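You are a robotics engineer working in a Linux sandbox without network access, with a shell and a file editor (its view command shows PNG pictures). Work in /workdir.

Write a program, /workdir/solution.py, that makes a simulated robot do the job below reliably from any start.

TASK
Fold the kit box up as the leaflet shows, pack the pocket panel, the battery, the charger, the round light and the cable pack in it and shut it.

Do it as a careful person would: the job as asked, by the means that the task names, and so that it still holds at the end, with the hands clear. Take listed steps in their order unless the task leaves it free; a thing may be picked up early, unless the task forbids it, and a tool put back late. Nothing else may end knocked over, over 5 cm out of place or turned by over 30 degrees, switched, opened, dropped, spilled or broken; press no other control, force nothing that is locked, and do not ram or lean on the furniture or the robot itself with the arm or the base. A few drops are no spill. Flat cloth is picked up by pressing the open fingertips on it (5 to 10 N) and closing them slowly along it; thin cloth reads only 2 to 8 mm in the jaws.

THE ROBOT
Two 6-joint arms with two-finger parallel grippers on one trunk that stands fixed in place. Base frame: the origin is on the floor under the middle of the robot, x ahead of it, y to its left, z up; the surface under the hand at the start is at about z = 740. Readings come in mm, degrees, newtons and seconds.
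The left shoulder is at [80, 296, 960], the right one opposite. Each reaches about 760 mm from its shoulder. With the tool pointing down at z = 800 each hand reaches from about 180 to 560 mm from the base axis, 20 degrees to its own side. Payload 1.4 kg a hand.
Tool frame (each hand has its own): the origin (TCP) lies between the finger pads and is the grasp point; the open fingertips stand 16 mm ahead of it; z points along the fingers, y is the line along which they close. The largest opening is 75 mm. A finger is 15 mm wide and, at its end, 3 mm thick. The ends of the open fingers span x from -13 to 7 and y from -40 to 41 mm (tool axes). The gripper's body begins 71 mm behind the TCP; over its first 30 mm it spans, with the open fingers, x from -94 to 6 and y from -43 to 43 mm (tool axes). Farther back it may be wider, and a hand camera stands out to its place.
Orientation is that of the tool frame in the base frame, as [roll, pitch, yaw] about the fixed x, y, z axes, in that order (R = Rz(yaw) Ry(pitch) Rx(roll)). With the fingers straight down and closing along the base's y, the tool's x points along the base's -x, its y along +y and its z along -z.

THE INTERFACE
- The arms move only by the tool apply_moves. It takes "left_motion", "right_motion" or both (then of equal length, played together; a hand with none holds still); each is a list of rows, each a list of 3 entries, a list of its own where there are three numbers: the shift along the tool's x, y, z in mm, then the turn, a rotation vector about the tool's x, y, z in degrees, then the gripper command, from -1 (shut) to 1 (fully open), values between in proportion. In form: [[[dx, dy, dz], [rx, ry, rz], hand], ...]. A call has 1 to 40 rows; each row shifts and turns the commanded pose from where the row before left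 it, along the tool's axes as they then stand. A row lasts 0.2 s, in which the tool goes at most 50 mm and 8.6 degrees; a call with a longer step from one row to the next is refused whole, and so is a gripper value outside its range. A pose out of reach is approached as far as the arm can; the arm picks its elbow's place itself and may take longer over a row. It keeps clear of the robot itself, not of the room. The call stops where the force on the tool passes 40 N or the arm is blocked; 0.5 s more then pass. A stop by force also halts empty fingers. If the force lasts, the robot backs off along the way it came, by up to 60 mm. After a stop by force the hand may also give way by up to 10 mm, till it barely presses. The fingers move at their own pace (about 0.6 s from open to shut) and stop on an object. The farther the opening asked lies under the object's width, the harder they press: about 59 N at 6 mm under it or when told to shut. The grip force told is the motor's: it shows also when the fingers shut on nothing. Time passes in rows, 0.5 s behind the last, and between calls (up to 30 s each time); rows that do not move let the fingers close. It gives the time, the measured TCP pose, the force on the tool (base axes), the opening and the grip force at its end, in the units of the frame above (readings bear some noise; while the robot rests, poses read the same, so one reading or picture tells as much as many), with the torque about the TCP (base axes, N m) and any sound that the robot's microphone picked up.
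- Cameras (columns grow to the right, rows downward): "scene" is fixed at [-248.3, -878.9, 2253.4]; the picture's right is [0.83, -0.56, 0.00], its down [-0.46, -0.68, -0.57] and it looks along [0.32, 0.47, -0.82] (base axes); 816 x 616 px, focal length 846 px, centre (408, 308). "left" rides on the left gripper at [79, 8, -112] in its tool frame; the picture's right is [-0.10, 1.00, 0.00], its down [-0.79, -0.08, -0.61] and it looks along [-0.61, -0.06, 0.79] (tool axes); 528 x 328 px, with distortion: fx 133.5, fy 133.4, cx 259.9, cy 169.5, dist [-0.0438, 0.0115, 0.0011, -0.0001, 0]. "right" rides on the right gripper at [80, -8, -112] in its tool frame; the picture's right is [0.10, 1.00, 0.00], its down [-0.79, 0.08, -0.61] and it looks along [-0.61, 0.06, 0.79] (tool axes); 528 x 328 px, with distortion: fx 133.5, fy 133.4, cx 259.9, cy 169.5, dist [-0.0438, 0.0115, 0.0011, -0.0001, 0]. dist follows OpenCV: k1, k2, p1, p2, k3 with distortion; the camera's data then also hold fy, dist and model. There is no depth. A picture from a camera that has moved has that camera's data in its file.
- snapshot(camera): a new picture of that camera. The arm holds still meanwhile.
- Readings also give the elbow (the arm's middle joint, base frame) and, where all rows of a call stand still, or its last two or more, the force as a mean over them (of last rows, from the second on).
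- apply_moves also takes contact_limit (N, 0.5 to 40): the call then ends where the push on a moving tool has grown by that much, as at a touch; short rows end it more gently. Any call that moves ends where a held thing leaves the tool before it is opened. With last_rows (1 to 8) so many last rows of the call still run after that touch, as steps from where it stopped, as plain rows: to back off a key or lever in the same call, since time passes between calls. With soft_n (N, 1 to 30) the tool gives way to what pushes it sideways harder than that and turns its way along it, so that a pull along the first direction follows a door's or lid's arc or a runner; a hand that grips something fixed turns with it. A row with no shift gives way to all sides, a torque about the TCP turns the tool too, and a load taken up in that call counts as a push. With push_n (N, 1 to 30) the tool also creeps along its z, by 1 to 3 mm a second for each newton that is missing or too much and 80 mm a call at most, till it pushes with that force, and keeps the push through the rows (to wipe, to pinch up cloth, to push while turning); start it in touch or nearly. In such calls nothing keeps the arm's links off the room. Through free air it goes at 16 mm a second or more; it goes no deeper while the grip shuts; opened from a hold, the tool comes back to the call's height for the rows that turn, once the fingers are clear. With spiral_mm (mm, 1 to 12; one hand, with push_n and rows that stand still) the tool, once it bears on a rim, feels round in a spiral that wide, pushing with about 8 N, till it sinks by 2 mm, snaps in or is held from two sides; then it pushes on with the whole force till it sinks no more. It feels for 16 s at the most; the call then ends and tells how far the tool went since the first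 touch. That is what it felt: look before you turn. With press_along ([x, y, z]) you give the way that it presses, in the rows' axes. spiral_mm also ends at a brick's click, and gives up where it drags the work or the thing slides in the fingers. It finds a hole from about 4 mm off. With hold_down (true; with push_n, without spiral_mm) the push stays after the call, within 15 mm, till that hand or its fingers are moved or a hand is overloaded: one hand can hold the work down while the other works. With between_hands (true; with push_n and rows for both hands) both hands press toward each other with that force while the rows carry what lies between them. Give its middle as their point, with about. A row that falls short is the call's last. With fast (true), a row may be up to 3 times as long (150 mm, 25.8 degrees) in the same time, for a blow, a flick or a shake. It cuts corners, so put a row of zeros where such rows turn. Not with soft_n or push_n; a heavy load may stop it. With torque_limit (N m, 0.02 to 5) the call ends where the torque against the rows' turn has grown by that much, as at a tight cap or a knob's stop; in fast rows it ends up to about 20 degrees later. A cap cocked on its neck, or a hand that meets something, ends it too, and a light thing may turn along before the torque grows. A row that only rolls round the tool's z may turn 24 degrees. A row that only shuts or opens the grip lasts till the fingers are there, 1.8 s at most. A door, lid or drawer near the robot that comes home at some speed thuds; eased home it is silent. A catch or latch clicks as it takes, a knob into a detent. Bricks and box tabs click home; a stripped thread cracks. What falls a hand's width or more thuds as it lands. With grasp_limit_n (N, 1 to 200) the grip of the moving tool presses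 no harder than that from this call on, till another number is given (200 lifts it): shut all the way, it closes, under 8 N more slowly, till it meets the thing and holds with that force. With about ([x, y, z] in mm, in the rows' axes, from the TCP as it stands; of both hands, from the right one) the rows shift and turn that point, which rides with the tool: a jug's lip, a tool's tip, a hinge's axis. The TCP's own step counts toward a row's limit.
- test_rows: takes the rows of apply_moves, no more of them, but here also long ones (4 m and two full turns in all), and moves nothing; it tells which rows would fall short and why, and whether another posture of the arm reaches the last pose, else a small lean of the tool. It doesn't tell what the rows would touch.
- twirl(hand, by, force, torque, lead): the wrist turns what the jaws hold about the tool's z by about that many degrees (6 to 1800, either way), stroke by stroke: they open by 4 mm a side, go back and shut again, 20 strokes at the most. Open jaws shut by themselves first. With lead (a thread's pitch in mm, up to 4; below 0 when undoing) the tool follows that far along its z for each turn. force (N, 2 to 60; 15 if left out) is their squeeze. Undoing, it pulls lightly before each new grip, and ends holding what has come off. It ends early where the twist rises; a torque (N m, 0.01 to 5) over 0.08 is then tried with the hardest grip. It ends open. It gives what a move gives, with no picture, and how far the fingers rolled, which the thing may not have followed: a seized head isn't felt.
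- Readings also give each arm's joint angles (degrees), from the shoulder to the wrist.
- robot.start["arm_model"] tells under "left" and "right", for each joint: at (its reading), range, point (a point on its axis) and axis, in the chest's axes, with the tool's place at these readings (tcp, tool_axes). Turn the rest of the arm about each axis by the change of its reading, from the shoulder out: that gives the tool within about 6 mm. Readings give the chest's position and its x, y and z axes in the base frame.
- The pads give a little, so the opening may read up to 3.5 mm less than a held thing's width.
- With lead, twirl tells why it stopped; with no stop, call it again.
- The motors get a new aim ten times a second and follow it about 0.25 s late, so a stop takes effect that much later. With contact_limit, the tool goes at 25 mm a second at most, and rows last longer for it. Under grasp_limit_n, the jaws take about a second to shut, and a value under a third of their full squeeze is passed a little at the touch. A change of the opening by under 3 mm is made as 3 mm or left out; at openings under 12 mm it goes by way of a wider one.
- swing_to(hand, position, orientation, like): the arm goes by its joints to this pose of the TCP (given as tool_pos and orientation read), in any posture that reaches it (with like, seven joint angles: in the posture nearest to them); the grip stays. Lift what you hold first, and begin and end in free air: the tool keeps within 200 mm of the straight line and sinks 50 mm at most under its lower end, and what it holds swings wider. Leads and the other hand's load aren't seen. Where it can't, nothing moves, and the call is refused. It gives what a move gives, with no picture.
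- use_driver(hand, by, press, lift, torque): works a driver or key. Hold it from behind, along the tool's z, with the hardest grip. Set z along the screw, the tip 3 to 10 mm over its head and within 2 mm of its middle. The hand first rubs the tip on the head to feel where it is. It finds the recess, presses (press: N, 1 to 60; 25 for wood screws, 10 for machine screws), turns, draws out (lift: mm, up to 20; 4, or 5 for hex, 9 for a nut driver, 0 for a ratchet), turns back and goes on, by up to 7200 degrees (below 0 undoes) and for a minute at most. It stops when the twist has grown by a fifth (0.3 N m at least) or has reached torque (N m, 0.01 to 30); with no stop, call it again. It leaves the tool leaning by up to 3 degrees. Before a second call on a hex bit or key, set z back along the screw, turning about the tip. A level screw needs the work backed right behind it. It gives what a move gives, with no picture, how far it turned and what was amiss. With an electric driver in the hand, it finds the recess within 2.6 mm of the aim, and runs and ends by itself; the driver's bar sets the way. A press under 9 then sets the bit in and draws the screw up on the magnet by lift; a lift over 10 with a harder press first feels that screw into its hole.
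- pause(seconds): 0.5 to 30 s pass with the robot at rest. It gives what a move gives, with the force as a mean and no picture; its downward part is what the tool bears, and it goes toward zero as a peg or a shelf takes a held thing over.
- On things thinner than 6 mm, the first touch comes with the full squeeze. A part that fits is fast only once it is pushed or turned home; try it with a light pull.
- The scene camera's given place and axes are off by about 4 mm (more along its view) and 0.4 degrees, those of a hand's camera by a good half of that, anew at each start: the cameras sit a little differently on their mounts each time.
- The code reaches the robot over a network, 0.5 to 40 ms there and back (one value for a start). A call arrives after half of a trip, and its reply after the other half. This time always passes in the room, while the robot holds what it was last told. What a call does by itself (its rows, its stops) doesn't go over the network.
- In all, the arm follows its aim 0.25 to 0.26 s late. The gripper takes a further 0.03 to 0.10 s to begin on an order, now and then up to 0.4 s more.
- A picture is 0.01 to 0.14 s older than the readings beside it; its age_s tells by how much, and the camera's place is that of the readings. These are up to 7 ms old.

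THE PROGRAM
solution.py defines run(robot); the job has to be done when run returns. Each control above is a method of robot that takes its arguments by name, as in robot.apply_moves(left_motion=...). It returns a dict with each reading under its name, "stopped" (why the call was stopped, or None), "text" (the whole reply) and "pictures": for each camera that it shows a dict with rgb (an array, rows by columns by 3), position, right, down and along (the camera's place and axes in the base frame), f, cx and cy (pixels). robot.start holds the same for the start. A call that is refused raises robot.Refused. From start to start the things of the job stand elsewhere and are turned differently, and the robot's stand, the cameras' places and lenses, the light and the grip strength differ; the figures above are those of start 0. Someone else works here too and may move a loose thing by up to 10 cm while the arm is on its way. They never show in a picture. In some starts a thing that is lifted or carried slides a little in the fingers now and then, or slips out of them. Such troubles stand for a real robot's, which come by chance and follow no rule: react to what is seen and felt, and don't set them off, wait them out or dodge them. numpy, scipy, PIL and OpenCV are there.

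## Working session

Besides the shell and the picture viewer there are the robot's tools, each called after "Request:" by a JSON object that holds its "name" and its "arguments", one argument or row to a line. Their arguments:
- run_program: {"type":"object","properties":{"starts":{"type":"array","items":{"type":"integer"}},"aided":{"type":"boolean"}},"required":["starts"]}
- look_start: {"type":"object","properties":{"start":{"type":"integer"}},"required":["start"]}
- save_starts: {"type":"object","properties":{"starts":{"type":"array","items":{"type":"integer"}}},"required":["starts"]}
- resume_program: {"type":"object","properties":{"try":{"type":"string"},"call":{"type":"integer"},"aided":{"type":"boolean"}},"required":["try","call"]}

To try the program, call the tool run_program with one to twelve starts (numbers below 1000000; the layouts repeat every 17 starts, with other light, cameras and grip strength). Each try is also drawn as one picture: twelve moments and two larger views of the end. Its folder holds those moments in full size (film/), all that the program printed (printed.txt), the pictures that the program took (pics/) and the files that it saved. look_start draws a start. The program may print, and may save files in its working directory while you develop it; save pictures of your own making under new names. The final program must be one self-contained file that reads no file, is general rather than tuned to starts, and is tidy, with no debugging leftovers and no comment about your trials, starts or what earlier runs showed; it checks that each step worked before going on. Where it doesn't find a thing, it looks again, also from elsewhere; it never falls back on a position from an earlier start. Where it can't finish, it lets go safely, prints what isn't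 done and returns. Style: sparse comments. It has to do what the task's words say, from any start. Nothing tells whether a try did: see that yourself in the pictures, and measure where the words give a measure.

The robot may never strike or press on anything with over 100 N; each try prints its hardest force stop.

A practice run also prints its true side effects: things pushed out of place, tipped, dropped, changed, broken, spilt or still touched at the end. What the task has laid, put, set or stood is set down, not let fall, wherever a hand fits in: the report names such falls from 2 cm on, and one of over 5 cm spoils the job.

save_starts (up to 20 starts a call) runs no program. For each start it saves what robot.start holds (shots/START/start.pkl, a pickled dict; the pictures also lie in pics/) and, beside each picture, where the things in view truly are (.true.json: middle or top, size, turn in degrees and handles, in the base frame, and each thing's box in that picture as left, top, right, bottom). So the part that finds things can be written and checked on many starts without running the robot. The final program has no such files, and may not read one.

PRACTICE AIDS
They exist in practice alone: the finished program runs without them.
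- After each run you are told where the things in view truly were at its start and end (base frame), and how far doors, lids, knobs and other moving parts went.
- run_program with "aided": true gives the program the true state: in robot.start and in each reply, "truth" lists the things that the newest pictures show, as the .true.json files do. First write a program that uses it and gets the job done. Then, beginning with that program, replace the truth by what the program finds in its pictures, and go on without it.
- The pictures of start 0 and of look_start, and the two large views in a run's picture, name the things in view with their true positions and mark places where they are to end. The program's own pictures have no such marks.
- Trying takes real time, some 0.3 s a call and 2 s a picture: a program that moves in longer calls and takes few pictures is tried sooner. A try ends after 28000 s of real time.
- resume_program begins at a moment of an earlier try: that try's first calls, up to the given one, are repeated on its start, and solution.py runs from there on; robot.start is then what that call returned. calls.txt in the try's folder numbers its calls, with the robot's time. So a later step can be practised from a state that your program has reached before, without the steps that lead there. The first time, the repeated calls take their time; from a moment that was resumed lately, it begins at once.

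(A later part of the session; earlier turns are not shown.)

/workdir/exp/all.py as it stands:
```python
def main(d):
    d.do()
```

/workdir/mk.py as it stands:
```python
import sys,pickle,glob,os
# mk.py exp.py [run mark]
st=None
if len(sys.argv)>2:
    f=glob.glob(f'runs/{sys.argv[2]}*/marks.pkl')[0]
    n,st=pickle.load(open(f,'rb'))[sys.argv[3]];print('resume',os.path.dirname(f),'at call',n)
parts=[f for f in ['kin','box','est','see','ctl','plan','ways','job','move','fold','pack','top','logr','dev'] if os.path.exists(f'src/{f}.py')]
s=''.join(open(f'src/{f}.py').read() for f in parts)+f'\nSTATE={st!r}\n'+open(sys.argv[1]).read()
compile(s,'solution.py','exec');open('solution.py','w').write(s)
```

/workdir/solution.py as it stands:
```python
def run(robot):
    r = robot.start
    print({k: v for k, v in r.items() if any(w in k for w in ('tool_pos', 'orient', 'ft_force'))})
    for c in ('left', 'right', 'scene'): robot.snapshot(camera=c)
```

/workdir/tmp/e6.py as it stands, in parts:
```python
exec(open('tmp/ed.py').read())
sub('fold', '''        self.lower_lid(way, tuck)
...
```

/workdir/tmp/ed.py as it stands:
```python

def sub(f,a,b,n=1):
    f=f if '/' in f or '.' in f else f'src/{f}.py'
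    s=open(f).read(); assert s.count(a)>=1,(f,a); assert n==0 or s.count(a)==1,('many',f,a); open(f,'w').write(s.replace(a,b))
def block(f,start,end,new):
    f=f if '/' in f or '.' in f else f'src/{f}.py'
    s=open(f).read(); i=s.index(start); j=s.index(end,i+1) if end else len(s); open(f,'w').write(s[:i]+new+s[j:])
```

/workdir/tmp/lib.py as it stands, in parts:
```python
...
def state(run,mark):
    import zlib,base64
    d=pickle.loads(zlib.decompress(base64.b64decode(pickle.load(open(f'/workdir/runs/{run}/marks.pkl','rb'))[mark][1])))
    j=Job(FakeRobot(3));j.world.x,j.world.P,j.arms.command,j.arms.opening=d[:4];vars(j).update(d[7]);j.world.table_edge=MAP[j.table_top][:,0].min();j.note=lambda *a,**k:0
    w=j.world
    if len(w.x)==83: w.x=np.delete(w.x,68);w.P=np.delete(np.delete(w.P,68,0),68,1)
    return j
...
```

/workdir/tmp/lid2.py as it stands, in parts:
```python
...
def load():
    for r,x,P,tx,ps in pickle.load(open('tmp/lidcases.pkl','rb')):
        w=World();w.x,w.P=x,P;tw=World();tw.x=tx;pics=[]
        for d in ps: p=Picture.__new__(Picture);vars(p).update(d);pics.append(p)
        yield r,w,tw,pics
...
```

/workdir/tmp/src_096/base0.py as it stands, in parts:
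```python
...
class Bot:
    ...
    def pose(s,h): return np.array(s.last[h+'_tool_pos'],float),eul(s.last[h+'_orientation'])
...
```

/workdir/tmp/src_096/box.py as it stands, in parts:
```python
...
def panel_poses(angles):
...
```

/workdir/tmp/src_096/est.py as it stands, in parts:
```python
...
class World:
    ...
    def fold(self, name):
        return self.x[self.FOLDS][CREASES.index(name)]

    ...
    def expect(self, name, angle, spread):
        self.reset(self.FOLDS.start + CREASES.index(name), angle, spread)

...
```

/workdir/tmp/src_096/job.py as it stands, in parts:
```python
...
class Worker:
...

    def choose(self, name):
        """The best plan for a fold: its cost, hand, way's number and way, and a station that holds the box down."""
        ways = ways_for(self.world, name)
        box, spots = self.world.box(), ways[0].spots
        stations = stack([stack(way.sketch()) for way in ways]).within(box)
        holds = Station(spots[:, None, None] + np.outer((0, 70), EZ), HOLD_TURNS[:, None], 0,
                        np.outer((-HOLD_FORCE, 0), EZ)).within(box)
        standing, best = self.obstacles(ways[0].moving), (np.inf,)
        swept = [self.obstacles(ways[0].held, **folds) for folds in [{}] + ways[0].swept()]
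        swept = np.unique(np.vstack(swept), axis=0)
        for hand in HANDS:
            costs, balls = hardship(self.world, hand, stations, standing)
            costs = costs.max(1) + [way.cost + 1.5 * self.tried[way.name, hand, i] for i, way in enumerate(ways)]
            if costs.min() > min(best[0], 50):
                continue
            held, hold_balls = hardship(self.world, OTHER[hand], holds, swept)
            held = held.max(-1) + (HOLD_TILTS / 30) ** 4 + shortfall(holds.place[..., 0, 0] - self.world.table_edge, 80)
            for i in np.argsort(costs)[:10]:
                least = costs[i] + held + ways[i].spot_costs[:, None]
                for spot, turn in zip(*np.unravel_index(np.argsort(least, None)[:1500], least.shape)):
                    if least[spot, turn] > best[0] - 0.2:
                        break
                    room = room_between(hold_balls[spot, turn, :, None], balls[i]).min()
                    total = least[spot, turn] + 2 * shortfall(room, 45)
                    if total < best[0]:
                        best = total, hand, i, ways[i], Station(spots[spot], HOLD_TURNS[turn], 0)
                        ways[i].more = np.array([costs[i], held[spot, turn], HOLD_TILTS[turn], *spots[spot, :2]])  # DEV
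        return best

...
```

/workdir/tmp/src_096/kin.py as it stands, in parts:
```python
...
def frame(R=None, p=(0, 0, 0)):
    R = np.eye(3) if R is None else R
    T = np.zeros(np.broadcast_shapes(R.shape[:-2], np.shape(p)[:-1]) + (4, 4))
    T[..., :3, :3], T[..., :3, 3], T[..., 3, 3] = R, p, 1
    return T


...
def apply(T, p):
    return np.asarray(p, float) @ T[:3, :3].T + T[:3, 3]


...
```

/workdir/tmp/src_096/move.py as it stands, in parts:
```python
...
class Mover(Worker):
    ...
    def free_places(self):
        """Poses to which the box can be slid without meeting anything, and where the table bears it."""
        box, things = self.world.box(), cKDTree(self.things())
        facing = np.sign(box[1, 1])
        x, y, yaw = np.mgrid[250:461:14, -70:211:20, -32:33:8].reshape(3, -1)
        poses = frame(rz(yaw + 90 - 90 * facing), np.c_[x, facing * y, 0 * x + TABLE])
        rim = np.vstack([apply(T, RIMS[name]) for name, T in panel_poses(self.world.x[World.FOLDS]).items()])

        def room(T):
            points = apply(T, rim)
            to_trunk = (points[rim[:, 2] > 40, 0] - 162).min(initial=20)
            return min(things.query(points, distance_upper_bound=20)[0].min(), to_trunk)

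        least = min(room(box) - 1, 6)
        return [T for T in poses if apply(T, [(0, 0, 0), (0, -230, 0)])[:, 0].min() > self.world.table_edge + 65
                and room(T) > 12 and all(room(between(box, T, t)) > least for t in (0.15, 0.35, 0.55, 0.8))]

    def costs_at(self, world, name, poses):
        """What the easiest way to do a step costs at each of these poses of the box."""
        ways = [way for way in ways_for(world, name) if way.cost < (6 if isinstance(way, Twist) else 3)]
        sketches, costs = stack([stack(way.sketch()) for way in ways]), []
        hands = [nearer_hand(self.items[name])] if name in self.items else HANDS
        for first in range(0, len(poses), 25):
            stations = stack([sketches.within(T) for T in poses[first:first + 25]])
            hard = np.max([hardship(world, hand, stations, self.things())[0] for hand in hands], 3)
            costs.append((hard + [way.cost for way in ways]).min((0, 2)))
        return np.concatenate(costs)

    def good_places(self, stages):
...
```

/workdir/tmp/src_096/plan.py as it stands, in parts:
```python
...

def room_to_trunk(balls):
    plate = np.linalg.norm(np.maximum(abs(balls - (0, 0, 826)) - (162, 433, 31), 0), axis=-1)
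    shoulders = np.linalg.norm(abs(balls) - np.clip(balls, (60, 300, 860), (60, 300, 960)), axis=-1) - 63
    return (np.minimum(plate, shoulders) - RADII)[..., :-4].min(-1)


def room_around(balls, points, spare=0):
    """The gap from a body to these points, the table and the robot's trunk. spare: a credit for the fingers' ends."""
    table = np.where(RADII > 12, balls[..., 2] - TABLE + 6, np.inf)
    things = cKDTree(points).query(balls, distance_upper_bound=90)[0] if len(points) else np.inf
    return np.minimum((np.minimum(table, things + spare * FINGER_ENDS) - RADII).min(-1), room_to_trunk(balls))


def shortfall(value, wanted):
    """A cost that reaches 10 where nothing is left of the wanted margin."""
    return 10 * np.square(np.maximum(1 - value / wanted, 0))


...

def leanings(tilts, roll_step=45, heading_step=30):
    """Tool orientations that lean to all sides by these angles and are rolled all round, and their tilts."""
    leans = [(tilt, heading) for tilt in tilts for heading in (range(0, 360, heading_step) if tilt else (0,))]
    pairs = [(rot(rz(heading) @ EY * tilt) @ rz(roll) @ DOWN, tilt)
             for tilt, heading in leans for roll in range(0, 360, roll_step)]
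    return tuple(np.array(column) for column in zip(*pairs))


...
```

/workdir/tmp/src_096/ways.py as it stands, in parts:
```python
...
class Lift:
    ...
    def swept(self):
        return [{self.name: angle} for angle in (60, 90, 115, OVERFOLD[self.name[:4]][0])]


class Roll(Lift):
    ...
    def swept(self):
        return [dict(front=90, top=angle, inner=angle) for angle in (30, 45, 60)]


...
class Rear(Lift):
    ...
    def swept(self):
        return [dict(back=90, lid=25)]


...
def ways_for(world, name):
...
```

View /workdir/tmp/m.png

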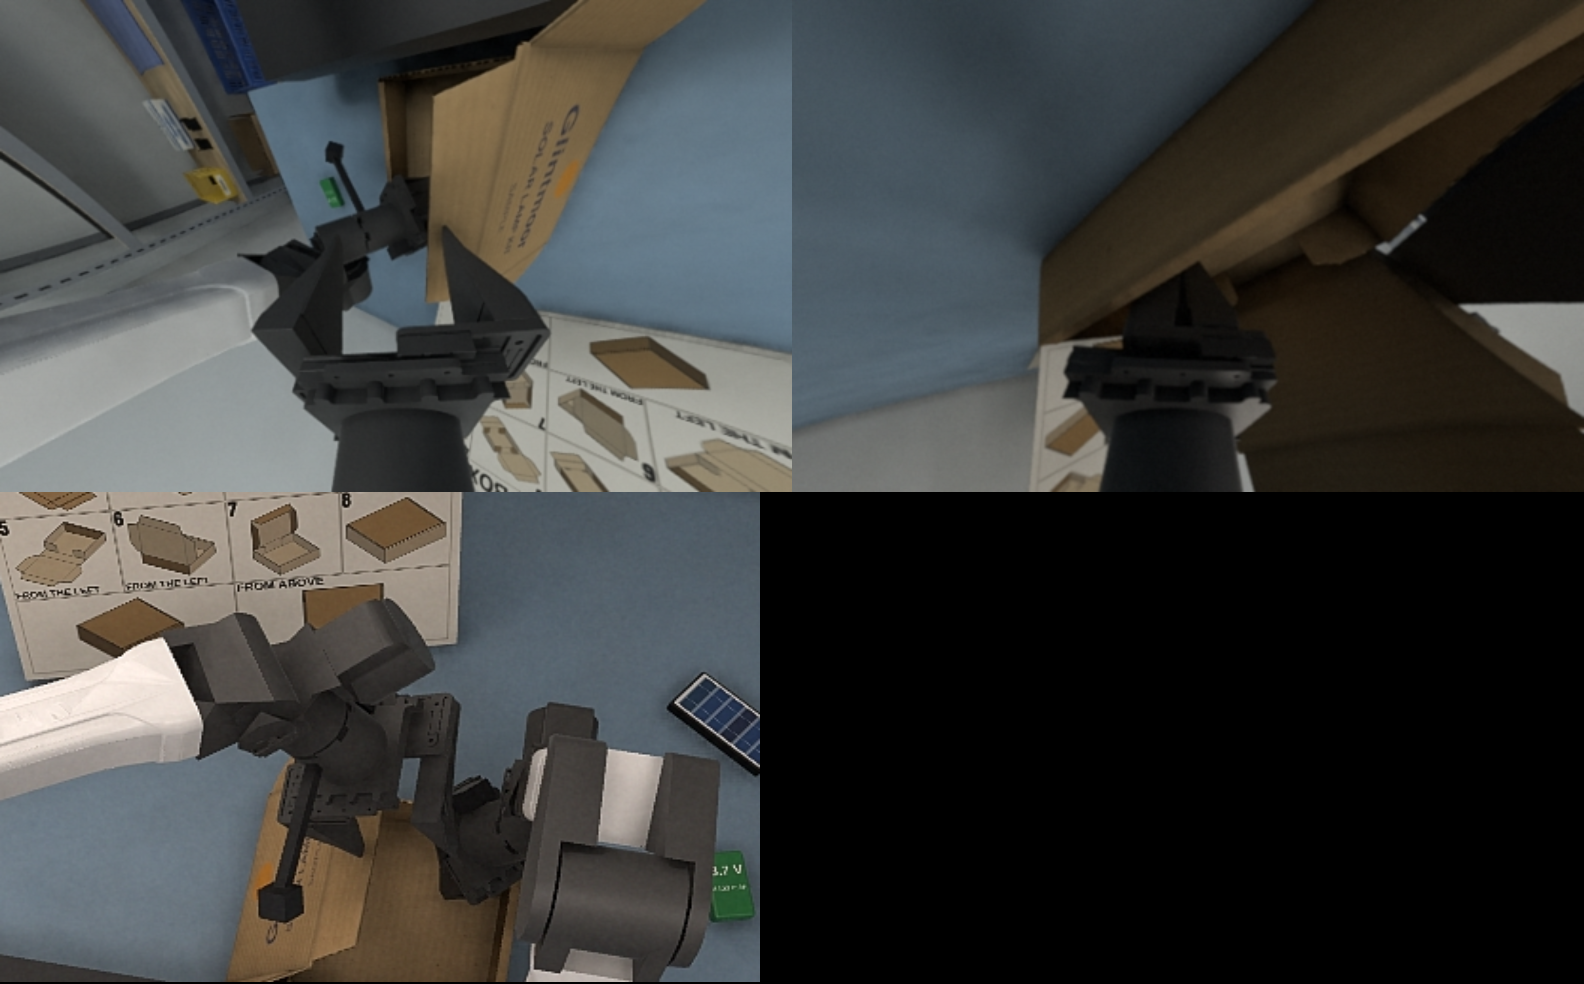

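```bash
cd /workdir && cat > tmp/e7.py <<'E'
exec(open('tmp/ed.py').read())
block('plan', 'def room_to_trunk(balls):', 'def room_around(', '''def from_trunk(points):
    plate = np.linalg.norm(np.maximum(abs(points - (0, 0, 826)) - (162, 433, 31), 0), axis=-1)
    shoulders = np.linalg.norm(abs(points) - np.clip(points, (60, 300, 860), (60, 300, 960)), axis=-1) - 63
    return np.minimum(plate, shoulders)


def room_to_trunk(balls):
    return (from_trunk(balls) - RADII)[..., :-4].min(-1)


''')
sub('plan', '''def leanings(''', '''def rim_points(world, names, **folds):
    """Points on the edges of these panels, in the box's frame."""
    poses = panel_poses([folds.get(name, world.fold(name)) for name in CREASES])
    return np.vstack([apply(poses[name], RIMS[name]) for name in names])


def card_room(things, rim, pose):
    """The gap from the card's edges to the things around and the robot's trunk, with the box at this pose."""
    points = apply(pose, rim)
    return min(things.query(points, distance_upper_bound=20)[0].min(), from_trunk(points).min())


def leanings(''')
block('move', "        rim = np.vstack([apply(T, RIMS[name])", "        least = min(room(box)", '''        room = partial(card_room, things, rim_points(self.world, NAMES))
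''')
sub('move', "        return np.concatenate(costs)\n", "        return np.concatenate(costs) + (0 if name in ITEMS else self.swing_costs(world, ways[0], poses))\n")
sub('job', '''    def choose(self, name):''', '''    def swing_costs(self, world, way, poses):
        """For each pose of the box, a cost for the want of room where the card swings."""
        things = cKDTree(self.things())
        rim = np.vstack([rim_points(world, way.moving, **folds) for folds in way.swept()])
        room = np.array([card_room(things, rim, T) for T in poses])
        self.swing_room = room  # DEV
        return shortfall(room, 16) + 40 * (room < 3)

    def choose(self, name):''')
sub('job', '''        swept = np.unique(np.vstack(swept), axis=0)
''', '''        swept, cramped = np.unique(np.vstack(swept), axis=0), self.swing_costs(self.world, ways[0], [box])
''')
sub('job', '''            costs = costs.max(1) + [way.cost + 1.5 * self.tried[way.name, hand, i] for i, way in enumerate(ways)]
''', '''            costs = costs.max(1) + cramped
            costs += [way.cost + 1.5 * self.tried[way.name, hand, i] for i, way in enumerate(ways)]
''')
sub('ways', "        return [dict(front=90, top=angle, inner=angle) for angle in (30, 45, 60)]",
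 "        return [dict(front=front, top=bend, inner=bend) for front, bend in ((45, 0), (90, 30), (90, 45), (90, 60))]")
sub('ways', "        return [dict(back=90, lid=25)]", "        return [dict(back=back, lid=lid) for back, lid in ((20, 0), (35, 0), (60, 5), (90, 25))]")
E
python3 tmp/e7.py && cat > tmp/sw.py <<'E'
exec(open('tmp/lib.py').read())
import re
for f in sorted(glob.glob('runs/*/marks.pkl')):
    run=f.split('/')[1]
    if int(run[:3])<78: continue
    M=pickle.load(open(f,'rb'));out=[]
    for m in M:
        if m not in CREASES: continue
        try: j=state(run,m)
        except Exception as e: continue
        if m=='lid': j.world.expect('lid',8,1)
        j.swing_costs(j.world,ways_for(j.world,m)[0],[j.world.box()])
        if j.swing_room[0]<22: out.append(f'{m}:{j.swing_room[0]:.0f}')
    if len(M)>5: print(run,int(run.split('start')[1])%17,*out)
E
python3 tmp/sw.py
```

```text
079_start120 1
079_start121 2
079_start122 3 back:12
079_start123 4 side+:18 back:19
079_start124 5 bear+:18 fear+:17 front:19 back:21
079_start127 8
084_start128 9
084_start130 11 back:21
084_start131 12
084_start132 13
084_start134 15 back:17
084_start135 16
097_start210 6 back:0 wing-:17
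097_start221 0 back:14
```

```bash
cd /workdir && python3 mk.py exp/all.py 097_start210 flap
```

```text
resume runs/097_start210 at call 161
```

Request:
{"name": "resume_program", "arguments": {
  "try": "097_start210",
  "call": 161,
  "aided": true
}}

```text
start 210: the program ran to its end; ended at 808 s after 161 calls; force stops 0; side effects: none; picture: runs/099_start210/film.png
truly, at the start (base frame, mm): kit box middle [327.0, -120.0, 741.0], turned -2.0 degrees; pocket panel middle [537.0, -484.0, 748.0], turned -35.0 degrees; kit box inside top [327.0, -119.0, 743.0], turned -2.0 degrees; battery middle [361.0, -492.0, 749.0], turned -75.0 degrees; charger middle [435.0, 366.0, 749.0], turned 145.0 degrees; round light middle [265.0, 299.0, 749.0], turned -45.0 degrees; cable pack middle [332.0, 369.0, 749.0], turned -83.0 degrees; kit box front wall middle [324.0, -238.0, 741.0], turned to -0.0 degrees (shut 90.0, open 0.0); kit box wall top middle [323.0, -268.0, 741.0], turned to -0.0 degrees (shut 90.0, open 0.0); kit box inner wall middle [322.0, -298.0, 741.0], turned to -0.0 degrees (shut 90.0, open 0.0); kit box right front ear middle [452.0, -241.0, 741.0], turned to -0.0 degrees (shut 90.0, open 0.0); kit box lid middle [333.0, 111.0, 741.0], turned to 0.0 degrees (shut 90.0, open 0.0); kit box right side middle [455.0, -124.0, 741.0], turned to 0.0 degrees (shut 90.0, open 0.0); kit box lid flap middle [336.0, 219.0, 741.0], turned to 0.0 degrees (shut 90.0, open 0.0); kit box left front ear middle [196.0, -234.0, 741.0], turned to -0.0 degrees (shut 90.0, open 0.0); kit box left lid wing middle [216.0, 118.0, 741.0], turned to 0.0 degrees (shut 90.0, open 0.0)
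truly, at the end (base frame, mm): kit box inside top [354.0, -23.0, 743.0], turned -15.0 degrees; kit box wall top middle [330.0, -111.0, 795.0], turned to 85.6 degrees (shut 90.0, open 0.0); kit box front wall middle [329.0, -114.0, 768.0], turned to 89.5 degrees (shut 90.0, open 0.0); kit box inner wall middle [331.0, -107.0, 769.0], turned to 93.6 degrees (shut 90.0, open 0.0); kit box lid flap middle [332.0, -103.0, 771.0], turned to 87.0 degrees (shut 90.0, open 0.0); kit box left back ear middle [307.0, 79.0, 768.0], turned to 89.5 degrees (shut 90.0, open 0.0); kit box back wall middle [377.0, 64.0, 768.0], turned to 87.6 degrees (shut 90.0, open 0.0); kit box lid middle [355.0, -18.0, 794.0], turned to 92.7 degrees (shut 90.0, open 0.0); kit box right side middle [451.0, -52.0, 768.0], turned to 89.3 degrees (shut 90.0, open 0.0); kit box left lid wing middle [261.0, 4.0, 773.0], turned to 91.7 degrees (shut 90.0, open 0.0)
truly, parts that move: kit box front wall turns from 90 (shut) to 0 (open) degrees: -0 at the start, -0 to 90.5 on the way, 89.5 at the end; kit box wall top turns from 90 (shut) to 0 (open) degrees: -0 at the start, -0 to 98.1 on the way, 85.6 at the end; kit box inner wall turns from 90 (shut) to 0 (open) degrees: -0 at the start, -0 to 109.9 on the way, 93.6 at the end; kit box right front ear turns from 90 (shut) to 0 (open) degrees: -0 at the start, -29.2 to 149.9 on the way, 89.6 at the end; kit box lid turns from 90 (shut) to 0 (open) degrees: 0 at the start, -0.1 to 92.7 on the way, 92.7 at the end; kit box right side turns from 90 (shut) to 0 (open) degrees: 0 at the start, 0 to 147.3 on the way, 89.3 at the end; kit box lid flap turns from 90 (shut) to 0 (open) degrees: 0 at the start, -14.6 to 114.8 on the way, 87 at the end; kit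 box left front ear turns from 90 (shut) to 0 (open) degrees: -0 at the start, -36.8 to 149.5 on the way, 89.6 at the end
```

```bash
cd /workdir && grep -E "PLAN|PLACE|Trying|GRIP|route|real" runs/099_start210/out.txt | cut -c1-150; sh sum.sh 097_start221; python3 - <<'E'
import re
for s in (221,211,216,210):
    L=[l.split() for l in open(f'/workdir/runs/096_start{s}/calls.txt')]
    print(s,[' '.join(l) for l in L if len(l)>4])
E
cat src/ctl.py
```

```text
PLACE 4 [ 362. -170. -172.]
PLAN back left [ 30.  -91.5] flip 1 lean 0 cost 4.4 [ 0.2  0.1 15.   0.  30. ]
PLACE 3 [ 446. -210. -148.]
PLAN wing+ left flip -1 lean 14 skew 30 last 158 cost 4.7 [  4.7   0.    0.  -60.  -60. ]
PLAN wing- left flip -1 lean 14 skew 0 last 158 cost 1.4 [ 1.4  0.   0.  60.  60. ]
PLACE 4 [348. -30. 164.]
PLAN flap left flip 1 lean -30 skew 0 last 116 cost 3.7 [  3.1   0.1  15.  -30.   30. ]
GRIP pocket panel right 2.2 52 0
GRIP battery right 2.2 38 0
GRIP charger left 2.0 40 0
GRIP round light left 0.6 48 0
GRIP cable pack left 0.0 36 0
PLAN lid left 30 flip 1 lean 15 cost 3.2 [ 1.5  1.7 30.  30.  87.5]
real 486 cpu 117 MB 175
== 097_start221
cal 20;side+ 44;side- 68;fear+ 79;fear- 90;PLACE 3 [376 130 -16];bear- 110;PLACE 0 [320 10 -8];bear+ 130;front 159;flap 174;PLACE 4 [320 210 0];back 195;wing+ 206;PLACE 4 [432 190 -24];wing- 226;PLACE 4 [362 30 16];flap 246;DRAG right 2.9 [ -0 -80 0] [ 16] 15;pocket panel 250;pocket panel 263;battery 276;charger 289;round light 302;cable pack 315;lid 339;real 1156 cpu 334 MB 204;

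221 []
211 []
216 []
210 []


class Failed(Exception):
    pass


# Degrees that a joint yields for one N m: in its motor, and unread behind it.
GIVE = np.degrees(1 / np.array([300, 350, 300, 13, 13, 10.0]))
FLEX = np.array([0.03, 0.03, 0.05, 0.35, 0.8, 0.8])
TIP = np.array([0, 0, 16.0])


class Station:
    """Where a point of the tool stands, how the tool is turned and opened, and the force that the point exerts."""

    def __init__(self, place, R, opening, force=(0, 0, 0), point=TIP):
        self.place, self.R, self.opening, self.force, self.point = (
            np.asarray(v, float) for v in (place, R, opening, force, point))

    def pose(self):
        return frame(self.R, self.place - (self.R @ self.point[..., None])[..., 0])

    def but(self, **changes):
        return Station(**{**vars(self), **changes})

    def within(self, T):
        return self.but(place=apply(T, self.place), R=T[:3, :3] @ self.R, force=self.force @ T[:3, :3].T)

    def raised(self, by):
        return self.but(place=self.place + by * EZ, force=0 * self.force)

    def toward(self, goal, t):
        mixed = {key: value + (vars(goal)[key] - value) * t for key, value in vars(self).items()}
        return Station(**mixed).but(R=self.R @ rot(rotvec(self.R.T @ goal.R) * t))


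def stack(stations):
    return Station(**{key: [vars(s)[key] for s in stations] for key in vars(stations[0])})


def postures(world, hand, station):
    """The joints as they stand at a station, and as they must be commanded for its force."""
    q = world.joints_for(hand, station.pose())
    T, points, axes = chain(hand, q)
    at = T[..., :3, 3] + (T[..., :3, :3] @ station.point[..., None])[..., 0]
    torques = (np.cross(at[..., None, :] - points, station.force[..., None, :]) * axes).sum(-1) / 1000
    return q, q + torques * (GIVE + FLEX)


class Arms:
    """Moves the tools to true poses, by way of the world's picture of the arms' errors."""

    def __init__(self, robot, world):
        self.robot, self.world, self.reply = robot, world, robot.start
        self.command = {h: read_pose(self.reply, h) for h in HANDS}
        self.opening = {h: min(75.0, self.width(h)) for h in HANDS}
        self.settled = {h: 1 for h in HANDS}
        self.station = {h: None for h in HANDS}
        self.heard, self.rows_sent = '', 0

    def joints(self, hand):
        q = ik(hand, read_pose(self.reply, hand))
        return q - FLEX / GIVE * (self.commanded(hand) - q)

    def commanded(self, hand):
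        return ik(hand, self.command[hand])

    def pose(self, hand):
        return self.world.tool(hand, self.joints(hand))

    def aim(self, hand):
        if self.station[hand]:
            return self.station[hand]
        T = self.world.tool(hand, self.commanded(hand))
        return Station(apply(T, TIP), T[:3, :3], self.opening[hand])

    def miss(self, hand):
        """How far the working point stands from its station."""
        aim = self.aim(hand)
        return apply(self.pose(hand), aim.point) - aim.place

    def force(self, hand):
        return np.array(self.reply[hand + '_ft_force'])

    def width(self, hand):
        return self.reply[hand + '_grip_width']

    def picture(self, camera):
        data = self.robot.snapshot(camera=camera)['pictures'][camera]
        return Picture(camera, data, self.joints(camera) if camera in HANDS else None)

    def wait(self, seconds):
        self.reply = self.robot.pause(seconds=seconds)
        self.heard += self.reply.get('heard') or ''

    def play(self, tracks, free=False, **options):
        """tracks: for each hand, a commanded pose and an opening for each row. True if all rows ran."""
        count = len(next(iter(tracks.values())))
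        size = int(np.ceil(count / np.ceil(count / 40)))
        for first in range(0, count, size):
            motions, self.rows_sent, before = {}, first, dict(self.command)
            for hand, track in tracks.items():
                rows = motions[hand + '_motion'] = []
                for T, opening in track[first:first + size]:
                    D, grip = inv(self.command[hand]) @ T, float(np.clip(opening / 37.5 - 1, -1, 1))
                    rows.append([D[:3, 3].tolist(), rotvec(D[:3, :3]).tolist(), grip])
                    self.command[hand], self.opening[hand] = T, float(opening)
                self.station[hand] = None
            try:
                self.reply = self.robot.apply_moves(**motions, **options)
            except self.robot.Refused as refusal:
                self.command = before
                print('!! refused', refusal)  # DEV
                raise Failed('a move was refused') from refusal
            self.heard += self.reply.get('heard') or ''
            self.robot.log[-1][2]['cmd'] = dict(self.command)  # DEV
            short = [h for h in HANDS if any(key.startswith(h + ' hand out of reach') for key in self.reply)]
            if short or self.reply['stopped']:
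                print('!!', self.robot.n, self.reply['stopped'], [v for k, v in self.reply.items() if 'out of reach' in k])  # DEV
                for hand in tracks if self.reply['stopped'] else short:
                    self.command[hand], self.settled[hand] = read_pose(self.reply, hand), 1
                return False
        for hand in tracks if free else ():
            self.settled[hand] = min(self.settled[hand] + 1, 8)
            self.command[hand] = between(self.command[hand], read_pose(self.reply, hand), 1 / self.settled[hand])
        return True

    def move(self, paths, step=12.0, yielding=False, **options):
        """paths: for each hand, as many stations to pass on straight lines.

        Card that yields between the fingers reads as a lost grip; with yielding, the move then goes on.
        """
        rows = {h: [self.aim(h)] for h in paths}
        for goals in zip(*paths.values()):
            starts, count = [rows[h][-1] for h in paths], 1
            for start, goal in zip(starts, goals):
                shift, turn = gap(start.pose(), goal.pose())
                change = np.linalg.norm(goal.force - start.force)
                count = max(count, np.ceil(shift / step), np.ceil(max(turn / 8, shift / 40) + change / 5))
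            for hand, start, goal in zip(paths, starts, goals):
                rows[hand] += [start.toward(goal, t / count) for t in np.arange(1, count + 1)]
        tracks = {}
        for hand in paths:
            stations = stack(rows[hand][1:])
            q = postures(self.world, hand, stations)[1]
            if slack(q).min() < -1:
                print('reach', hand, q[slack(q).argmin()], stations.place[slack(q).argmin()])  # DEV
                raise Failed(f'the {hand} hand does not reach')
            tracks[hand] = list(zip(fk(hand, q), stations.opening))
        if self.play(tracks, **options):
            self.station.update({h: paths[h][-1] for h in paths})
            return True
        if yielding and (stop := re.search(r'row (\d+).*left the tool', self.reply['stopped'] or '')):
            rest = {h: rows[h][self.rows_sent + int(stop[1]) + 1:] or rows[h][-1:] for h in paths}
            return self.move(rest, step, yielding, **options)
        return False

    def swing(self, routes, openings, pace):
        """Through free air, along these finely spaced joint angles; pace: the millimetres of a row at each of them."""
        shifts = [np.linalg.norm(np.diff(fk(h, q)[:, :3, 3], axis=0), axis=1) for h, q in routes.items()]
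        turns = [np.linalg.norm(np.diff(q, axis=0), axis=1) * 3.3 for q in routes.values()]
        clock = np.r_[0, np.cumsum(np.max(shifts + turns, 0) / pace[1:] + 1e-6)]
        count = int(clock[-1] + 3)
        speed = np.minimum(np.minimum(np.arange(count), np.arange(count)[::-1]) + 1, 3)
        times = np.cumsum(speed) / speed.sum() * clock[-1]
        tracks = {h: [(T, openings[h]) for T in fk(h, interp1d(clock, q, axis=0)(times))] for h, q in routes.items()}
        return self.play(tracks, free=True, fast=True)
```

```bash
cd /workdir && for s in 096_start221 096_start211 087_start204; do echo == $s; awk '{ if($4=="snapshot") printf "s"; else printf " %s:%d%s",$1,$2,($4=="pause"?"p":"")}' runs/$s/calls.txt; echo; done; cat src/pack.py
```

```text
== 096_start221
 1:3ss 4:6ss 7:8ss 10:11ss 13:15ss 16:19ss 19:22s 21:57ss 24:60 25:62 26:64 27:66 28:69 29:71 30:75 31:77 32:78 33:80 34:83 35:84 36:86 37:87 38:89 39:90 40:92 41:95 42:97ss 45:104ss 48:107 49:109 50:112 51:114 52:117 53:119 54:120 55:122 56:123 57:127sss 61:135ss 64:139 65:141 66:144 67:145 68:149 69:150 70:154 71:156 72:157 73:159 74:162 75:164 76:165 77:167 78:168 79:170 80:171 81:173 82:176ss 85:185ss 88:188 89:190 90:195 91:199p 92:203 93:205ss 96:212ss 99:215 100:216 101:222 102:226p 103:229 104:231ss 107:263ss 110:265 111:270 112:271sss 116:282ss 119:285 120:286 121:292 122:301p 123:304 124:306ss 127:339ss 130:342 131:347 132:349sss 136:357ss 139:361 140:362 141:369 142:378p 143:381 144:383ss 147:391ss 150:395 151:397 152:399 153:401 154:404 155:407 156:411 157:413 158:414 159:418 160:421 161:424 162:427 163:431 164:434 165:437 166:438 167:443 168:450 169:451 170:453 171:458 172:465 173:467ss 176:475ss 179:478 180:480 181:483 182:484 183:488 184:489 185:493 186:495 187:496 188:498ss 191:507ss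 194:511 195:513 196:521 197:525 198:533p 199:538 200:540ss 203:573ss 206:576 207:582 208:583sss 212:591ss 215:595 216:596 217:602 218:610p 219:614 220:616ss 223:649ss 226:652 227:656 228:658sss 232:666ss 235:669 236:671 237:675 238:683p 239:687 240:689ss 243:722ss 246:725 247:729 248:730sss 252:739ss 255:742 256:744 257:749 258:758p 259:762 260:764ss 263:797ss 266:800 267:809 268:810sss 272:817ss 275:821 276:822 277:826 278:835p 279:839 280:841ss 283:872s 285:874 286:879 287:882s 289:884 290:888 291:894sss 295:897 296:898 297:900 298:903s 300:909s 302:911 303:916 304:924sss 308:926 309:927 310:929 311:933s 313:938s 315:941 316:945 317:951sss 321:954 322:955 323:957 324:961s 326:966s 328:968 329:972 330:977sss 334:980 335:981 336:983 337:986s 339:991s 341:993 342:997 343:1004sss 347:1007 348:1008 349:1010 350:1013s 352:1020ss 355:1023 356:1029 357:1031 358:1033 359:1034ss 362:1037 363:1042 364:1045ss 367:1049 368:1050 369:1051ss 372:1056sss
== 096_start211
 1:3ss 4:7ss 7:10ss 10:13ss 13:16ss 16:19ss 19:22s 21:57ss 24:61 25:63 26:66 27:67 28:70 29:72 30:76 31:78 32:79 33:81 34:84 35:85 36:87 37:89 38:90 39:92 40:93 41:96 42:98ss 45:127ss 48:130 49:135 50:137sss 54:167ss 57:169 58:173 59:175sss 63:186ss 66:189 67:192 68:194 69:196 70:199 71:201 72:204 73:207 74:207 75:210 76:213 77:214 78:216 79:217 80:219 81:220 82:222 83:225 84:227ss 87:239ss 90:242 91:243 92:249 93:252p 94:256 95:258ss 98:266ss 101:269 102:270 103:276 104:279p 105:283 106:285ss 109:292ss 112:295 113:297 114:304 115:312p 116:316 117:318ss 120:329ss 123:333 124:334 125:338 126:347p 127:350 128:352ss 131:363ss 134:366 135:368 136:373 137:382p 138:385 139:387ss 142:395ss 145:398 146:401 147:403 148:405 149:408 150:410 151:414 152:417 153:418 154:422 155:425 156:428 157:431 158:435 159:437 160:441 161:442 162:447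 163:454 164:455 165:456 166:462 167:468 168:471ss 171:479ss 174:483 175:485 176:488 177:489 178:492 179:494 180:498 181:500 182:500 183:503ss 186:512ss 189:516 190:518 191:526 192:530 193:538p 194:543 195:545ss 198:578ss 201:581 202:588 203:589sss 207:596ss 210:600 211:601 212:607 213:615p 214:619 215:621ss 218:631ss 221:634 222:636 223:642 224:650p 225:654 226:656ss 229:690ss 232:692 233:700 234:701sss 238:709ss 241:712 242:714 243:718 244:727p 245:730 246:732ss 249:759s 251:761 252:767 253:770s 255:773 256:778 257:779 258:780p 259:781 260:782 261:786sss 265:811ss 268:814ss 271:816ss 274:819ss 277:823ss 280:826ss 283:829s 285:836s 287:839 288:842 289:851sss 293:854 294:855 295:857 296:860s 298:866s 300:869 301:873 302:880sss 306:883 307:885 308:886 309:890s 311:896s 313:899 314:903 315:909sss 319:912 320:914 321:915 322:919s 324:923s 326:926 327:930 328:937sss 332:939 333:941 334:942 335:946s 337:950s 339:953 340:957 341:963sss 345:966 346:968 347:969 348:973s 350:981ss 353:984 354:990 355:992 356:994 357:995ss 360:999 361:1004 362:1007ss 365:1011 366:1012 367:1013ss 370:1018sss
== 087_start204
 1:2ss 4:4ss 7:7ss 10:9ss 13:12ss 16:15ss 19:18s 21:52ss 24:55 25:57 26:60 27:62 28:65 29:66 30:70 31:72 32:73 33:75 34:78 35:80 36:81 37:83 38:84 39:86 40:87 41:90 42:92ss 45:98ss 48:101 49:103 50:106 51:107 52:111 53:112 54:114 55:115 56:117 57:120sss 61:129ss 64:132 65:134 66:137 67:138 68:142 69:143 70:147 71:149 72:150 73:152 74:155 75:157 76:158 77:160 78:161 79:163 80:164 81:167 82:169ss 85:181ss 88:184 89:185 90:191 91:194p 92:198 93:200ss 96:207ss 99:210 100:211 101:217 102:220p 103:224 104:226ss 107:259ss 110:262 111:267 112:268sss 116:279ss 119:282 120:283 121:290 122:298p 123:302 124:304ss 127:337ss 130:339 131:344 132:346sss 136:355ss 139:358 140:359 141:366 142:375p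 143:378 144:380ss 147:387ss 150:390 151:392 152:395 153:397 154:400 155:402 156:406 157:409 158:409 159:414 160:417 161:419 162:423 163:427 164:429 165:430 166:434 167:435 168:440 169:446 170:447 171:449 172:454 173:461 174:463ss 177:472ss 180:476 181:478 182:478 183:481 184:483 185:485 186:488sss 190:496ss 193:499 194:501 195:504 196:506 197:509 198:510 199:514 200:516 201:517 202:519ss 205:527ss 208:530 209:532 210:540 211:544 212:553p 213:557 214:560ss 217:592ss 220:595 221:599 222:601sss 226:609ss 229:612 230:614 231:619 232:628p 233:632 234:633ss 237:667ss 240:670 241:675 242:677sss 246:686ss 249:689 250:691 251:696 252:705p 253:709 254:711ss


SQUEEZE = 30.0


class Packer(Folder):
    def check_packed(self, name):
        """An item is packed when it has been laid near its slot, clear of where the lid's wings and flap come down."""
        pose = inv(self.world.box()) @ self.items[name]
        x, y, _ = apply(pose, item_outline(name)).T
        if abs(x).max() < 90 and y.min() > -88 and y.max() < 75 and gap(pose, slot(self.world, name))[0] < 14:
            self.finished.add(name)
            del self.items[name]

    def floor_at(self, place):
        """The height of what an item at this place rests on: the table, the box's floor or a packed item."""
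        place = apply(inv(self.world.box()), place)
        under = [size[2] for name, size in ITEMS.items()
                 if name in self.finished and all(2 * abs(apply(inv(slot(self.world, name)), place)[:2]) < size[:2])]
        return CARD * (abs(place[:2]).max() < 100) + max(under, default=0)

    def sight(self, hand, name, near, reach, floor=None):
        """Where this hand's camera shows an item within reach of a place, or None."""
        floor = self.floor_at(near) if floor is None else floor
        area = self.table_top & (np.linalg.norm((MAP - near)[..., :2], axis=-1) < reach)
        pose = find_item(self.world, [self.arms.picture(hand)], self.table_colours, name, area, floor, near)
        self.note('sight', None if pose is None else np.r_[pose[:3, 3], atan2d(pose[1, 0], pose[0, 0])], self.arms.robot.item(name))  # DEV
        return pose

    def seek(self, name):
        self.items.pop(name, None)
        for views in (VIEWS, FAR_VIEWS):
            self.find_items(self.look_around(views), [name])
            if name in self.items:
                return
        raise Failed(f'the {name} is not to be seen')

    def choose_grip(self, name, pose):
        """The cost of the best way to pack an item, its hand, and its grip as it takes and as it leaves the item."""
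        grips, plans = ways_for(self.world, name), []
        pairs = [[a.cost if (a.lean, a.width) == (b.lean, b.width) else np.inf for b in grips] for a in grips]
        taking = stack([stack([*map(grip.station.raised, (0, 25, 50))]) for grip in grips]).within(pose)
        leaving = stack([stack(grip.sketch()) for grip in grips]).within(self.world.box())
        for hand in HANDS:
            taken = hardship(self.world, hand, taking, self.obstacles([name]), spare=6)[0].max(1)
            left = hardship(self.world, hand, leaving, self.obstacles(ITEMS), spare=6)[0].max(1)
            total = taken[:, None] + left + pairs + 4 * (hand != nearer_hand(pose))
            i, j = np.unravel_index(total.argmin(), total.shape)
            plans.append((total.min(), hand, grips[i], grips[j], left.min()))
        return min(plans, key=lambda plan: plan[0])

    def confirm(self, name):
        """The item's exact pose as the working hand sees it, or None if it does not lie as it was thought to."""
        pose = self.items.pop(name)
        seen = self.sight(self.hand, name, pose[:3, 3], 140)
        if seen is None:
            return None
        alike = np.arange(0, 360, 1 if ITEMS[name][0] == ITEMS[name][1] else 180)
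        seen = self.items[name] = min(seen @ frame(rz(alike)), key=lambda T: gap(T, pose)[1])
        return None if apart(seen, pose, 20, 12) else seen

    def choose_drag(self, name):
        """The cost of the best way to drag an item nearer, the fingertips' station on it, and the shift."""
        pose, points, (turns, tilts) = self.items[name], self.obstacles([name]), leanings((0, 15, 25, 35, 45, 55, 68))
        corner = min(item_outline(name), key=lambda p: apply(pose, p)[0])
        spots = np.outer((0, 0.55), corner) + ITEMS[name][2] * EZ
        touches, tree, plans = Station(apply(pose, spots)[:, None], turns, 0), cKDTree(points), []
        for heading, far in product(range(0, 360, 30), (40, 80, 120)):
            shift = rz(heading) @ EX * far
            trail = apply(pose, item_points(name)) + np.linspace(0.3 * shift, shift, 6)[:, None]
            if tree.query(trail)[0].min() > 8 and trail[..., 0].min() > self.world.table_edge + 10:
                costs = np.max([hardship(self.world, self.hand, touches.but(place=touches.place + by), points)[0]
                                for by in (30 * EZ, *np.linspace(0, shift, far // 40 + 1), shift + 45 * EZ)], 0)
                costs += tilts / 20 + (tilts / 50) ** 4 + [[0], [2]]
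                i, j = np.unravel_index(costs.argmin(), costs.shape)
                if costs.min() < 40:
                    later = self.choose_grip(name, frame(None, 0.85 * shift) @ pose)[0]
                    touch = Station(spots[i], pose[:3, :3].T @ turns[j], 0)
                    plans.append((costs.min() + min(later, 30 + later / 40) + far / 100, touch, shift))
        return min(plans, key=lambda plan: plan[0], default=(np.inf, None, None))

    def draw_nearer(self, name):
        """Drag an item under the shut fingertips to where it can be taken."""
        pose = self.items[name]
        hand = self.hand = nearer_hand(pose)
        _, touch, shift = self.choose_drag(name)
        if not touch:
            del self.items[name]
            raise Failed(f'the {name} is out of reach')
        print('DRAG', hand, round(_, 1), shift, touch.place, round(np.degrees(np.arccos(-touch.R[2, 2]))))  # DEV
        self.travel({**REST, hand: touch.within(pose).raised(30)})
        seen = self.confirm(name)
        if seen is None and name in self.items:
            return
        pose = self.items.pop(name, pose)
        touch = touch.within(pose)
        self.move({hand: [touch.raised(6), touch, touch.but(force=-4 * EZ)]}, 8)
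        self.note('touch', self.arms.miss(hand))  # DEV
        if seen is None and self.arms.miss(hand)[2] < -8:
            raise Failed(f'the {name} is not under the fingers')
        touch = touch.but(place=touch.place + self.arms.miss(hand), force=4 * unit(shift) - 9 * EZ)
        end = touch.but(place=touch.place + shift)
        self.move({hand: [touch, end, end.raised(0), end.raised(45)]}, 8)
        self.items[name] = frame(None, shift) @ pose

    def take(self, name, grip):
        """Pick an item up. Gives the station that it was taken at, or None if it is not where it was thought to be."""
        hand = self.hand
        self.travel({**REST, hand: grip.raised(50).within(self.items[name])})
        if self.confirm(name) is None:
            return None
        around = grip.within(self.items.pop(name))
        self.laid.discard(name)
        self.move({hand: [around.raised(40), around.raised(20), around, around]}, 10)
        self.note('around', self.arms.miss(hand))  # DEV
        high = self.arms.miss(hand)[2]
        if high > (18 if self.floor_at(around.place) else 7):
            raise Failed(f'a finger came down on the {name}')
        shut = around.raised((high + 3) * (high > 7)).but(opening=0)
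        self.move({hand: [shut] * 6 + [shut.raised(8), shut.raised(35)]}, grasp_limit_n=SQUEEZE)
        self.note('lifted', self.arms.miss(hand))  # DEV
        if self.arms.width(hand) < 10:
            raise Failed(f'the {name} is not in the hand')
        return shut

    def set_down(self, down):
        hand = self.hand
        self.move({hand: [down.raised(45), down.raised(24)]}, 14)
        down = down.but(place=down.place - np.clip(self.arms.miss(hand), -5, 5))
        self.move({hand: [down.raised(22), down.raised(4), down, down.but(force=-3 * EZ)]}, 6)
        self.note('laid', self.arms.miss(hand))  # DEV
        down = down.raised(max(self.arms.miss(hand)[2] - 1, 0)).but(opening=self.arms.width(hand) + 8)
        leaving = [down.raised(20), down.raised(70)] + [down.raised(70).but(opening=75)] * 2
        self.move({hand: [down] * 5 + leaving}, grasp_limit_n=200)

    def stow(self, name, grip):
        hand, grip, place = self.hand, grip.but(opening=0), slot(self.world, name)
        load = apply(inv(grip.pose()), item_points(name))
        self.travel({hand: grip.raised(70).within(self.world.box() @ place)}, load)
        self.world.loosen(1, 0.3, 0.5)
        if self.look([['back']]) > 15:
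            return self.stow(name, grip)
        held = self.arms.pose(hand) @ inv(grip.pose())
        seen = self.sight(hand, name, held[:3, 3], 50, held[2, 3] - TABLE)
        if seen is not None:
            along = unit(np.cross(grip.R[:, 1], EZ))
            slid = np.clip(apply(inv(held), seen[:3, 3]) @ along, -30, 30)
            print('slid', round(slid, 1))  # DEV
            grip = grip.but(place=grip.place - along * slid * (abs(slid) > 3))
        down = grip.within(self.world.box() @ place)
        self.move({hand: [down.raised(66)]})
        self.set_down(down)
        self.laid.add(name)
        seen = self.sight(hand, name, down.place, 60)
        if seen is not None:
            self.items[name] = seen

    def pack(self, name, taking, leaving):
        """Take an item to its slot; if that fails while it is still held, put it back."""
        source = self.take(name, taking)
        try:
            if source:
                self.stow(name, leaving)
        except Failed:
            self.arms.wait(1)
            if self.arms.width(self.hand) > 10 and self.arms.opening[self.hand] == 0:
                self.travel({self.hand: source.raised(45)}, apply(inv(taking.pose()), item_points(name)))
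                self.set_down(source)
            raise
```

```bash
cd /workdir && cat > tmp/peek.py <<'E'
def run(robot):
    r = robot.start
    print(r['text'][:1100])
    for c in ('left', 'right', 'scene'): robot.snapshot(camera=c)
E
cp tmp/peek.py solution.py
```

```text
(no output)
```

Request:
{"name": "resume_program", "arguments": {
  "try": "096_start221",
  "call": 54
}}

```text
start 221: the program ran to its end; ended at 121 s after 3 calls; force stops 1, the hardest at 40 N; side effects: kb box is still touched; picture: runs/100_start221/film.png
truly, at the start (base frame, mm): kit box middle [368.0, 102.0, 741.0], turned 153.0 degrees; pocket panel middle [482.0, -249.0, 748.0], turned -173.0 degrees; kit box inside top [367.0, 101.0, 743.0], turned 153.0 degrees; battery middle [308.0, -423.0, 749.0], turned 58.0 degrees; charger middle [416.0, 481.0, 749.0], turned -90.0 degrees; round light middle [271.0, 492.0, 749.0], turned -163.0 degrees; cable pack middle [471.0, 375.0, 749.0], turned 19.0 degrees; kit box left lid wing middle [365.0, -161.0, 741.0], turned to 0.0 degrees (shut 90.0, open 0.0); kit box lid flap middle [212.0, -200.0, 741.0], turned to 0.0 degrees (shut 90.0, open 0.0); kit box right front ear middle [308.0, 265.0, 741.0], turned to -0.0 degrees (shut 90.0, open 0.0); kit box lid middle [262.0, -103.0, 741.0], turned to -0.0 degrees (shut 90.0, open 0.0); kit box left back ear middle [428.0, -61.0, 741.0], turned to 0.0 degrees (shut 90.0, open 0.0); kit box inner wall middle [450.0, 260.0, 741.0], turned to -0.0 degrees (shut 90.0, open 0.0)
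truly, at the end (base frame, mm): kit box middle [372.0, 104.0, 741.0], turned 152.0 degrees; pocket panel middle [482.0, -249.0, 748.0], turned -173.0 degrees; kit box inside top [371.0, 103.0, 743.0], turned 152.0 degrees; battery middle [308.0, -423.0, 749.0], turned 58.0 degrees; charger middle [416.0, 481.0, 749.0], turned -90.0 degrees; round light middle [271.0, 492.0, 749.0], turned -163.0 degrees; cable pack middle [471.0, 375.0, 749.0], turned 19.0 degrees; kit box left side middle [463.0, 55.0, 768.0], turned to 85.7 degrees (shut 90.0, open 0.0); kit box right front ear middle [315.0, 268.0, 743.0], turned to 0.0 degrees (shut 90.0, open 0.0); kit box right side middle [259.0, 164.0, 743.0], turned to 3.1 degrees (shut 90.0, open 0.0); kit box left front ear middle [524.0, 155.0, 767.0], turned to -13.0 degrees (shut 90.0, open 0.0); kit box front wall middle [428.0, 208.0, 742.0], turned to 0.2 degrees (shut 90.0, open 0.0); kit box wall top middle [442.0, 235.0, 742.0], turned to -0.0 degrees (shut 90.0, open 0.0); kit box left back ear middle [414.0, -51.0, 767.0], turned to -13.0 degrees (shut 90.0, open 0.0); kit box back wall middle [316.0, 0.0, 741.0], turned to 0.0 degrees (shut 90.0, open 0.0); kit box inner wall middle [456.0, 261.0, 742.0], turned to -0.0 degrees (shut 90.0, open 0.0)
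truly, parts that move: kit box left lid wing turns from 90 (shut) to 0 (open) degrees: 0 at the start, 0 to 0 on the way, -0 at the end; kit box lid flap turns from 90 (shut) to 0 (open) degrees: 0 at the start, 0 to 0 on the way, 0 at the end; kit box right front ear turns from 90 (shut) to 0 (open) degrees: -0 at the start, -0 to -0 on the way, 0 at the end; kit box lid turns from 90 (shut) to 0 (open) degrees: -0 at the start, -0.1 to -0 on the way, -0.1 at the end; kit box left back ear turns from 90 (shut) to 0 (open) degrees: 0 at the start, -28 to 0 on the way, -13 at the end; kit box inner wall turns from 90 (shut) to 0 (open) degrees: -0 at the start, -0 to -0 on the way, -0 at the end; kit box right side turns from 90 (shut) to 0 (open) degrees: 0 at the start, 0 to 16.5 on the way, 3.1 at the end; kit box front wall turns from 90 (shut) to 0 (open) degrees: -0 at the start, -0 to 0.2 on the way, 0.2 at the end
clock: 120.9
left_tool_pos: [293.6, 221.7, 761.2]
left_orientation: [-173.6, -2.1, -117.7]
left_ft_force: [1.2, 0.0, -0.8]
left_torque: [0.02, 0.06, -0.04]
left_grip_width: 75.0
left_finger_force: 0.0
left_joint angles: [6.0, 17.7, 0.0, 143.8, 13.4, 85.7, 68.6]
left_elbow: [160.1, 290.0, 1211.9]
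right_tool_pos: [435.8, 115.3, 770.3]
right_orientation: [-164.1, 31.2, -63.6]
right_ft_force: [2.8, -1.0, 7.3]
right_torque: [-0.05, 0.11, -0.02]
right_grip_width: 0.0
right_finger_force: 0.0
right_joint angles: [45.0, 56.7, 0.0, 72.7, 23.6, 67.4, -61.4]
right_elbow: [230.1, -130.0, 1105.0]
left joints allow a turn about the tool's z of: [200.0, -40.0]
right joints allow a turn about the tool's z of: [180.0, -50.0]
chest position: [0.1, -0.2, 960.0]
chest axes: [[1.0, -0.0001, 0.0001], [0.0001, 1.0, 0.0], [-0.0001, 0.0, 1.0]]
stops so far: 1, the hardest at 40 N
stopped in row 6 (right hand): the force on the tool passed its limit at 40 N (the readings are from after the stop); the commanded pose is now the measured one
```

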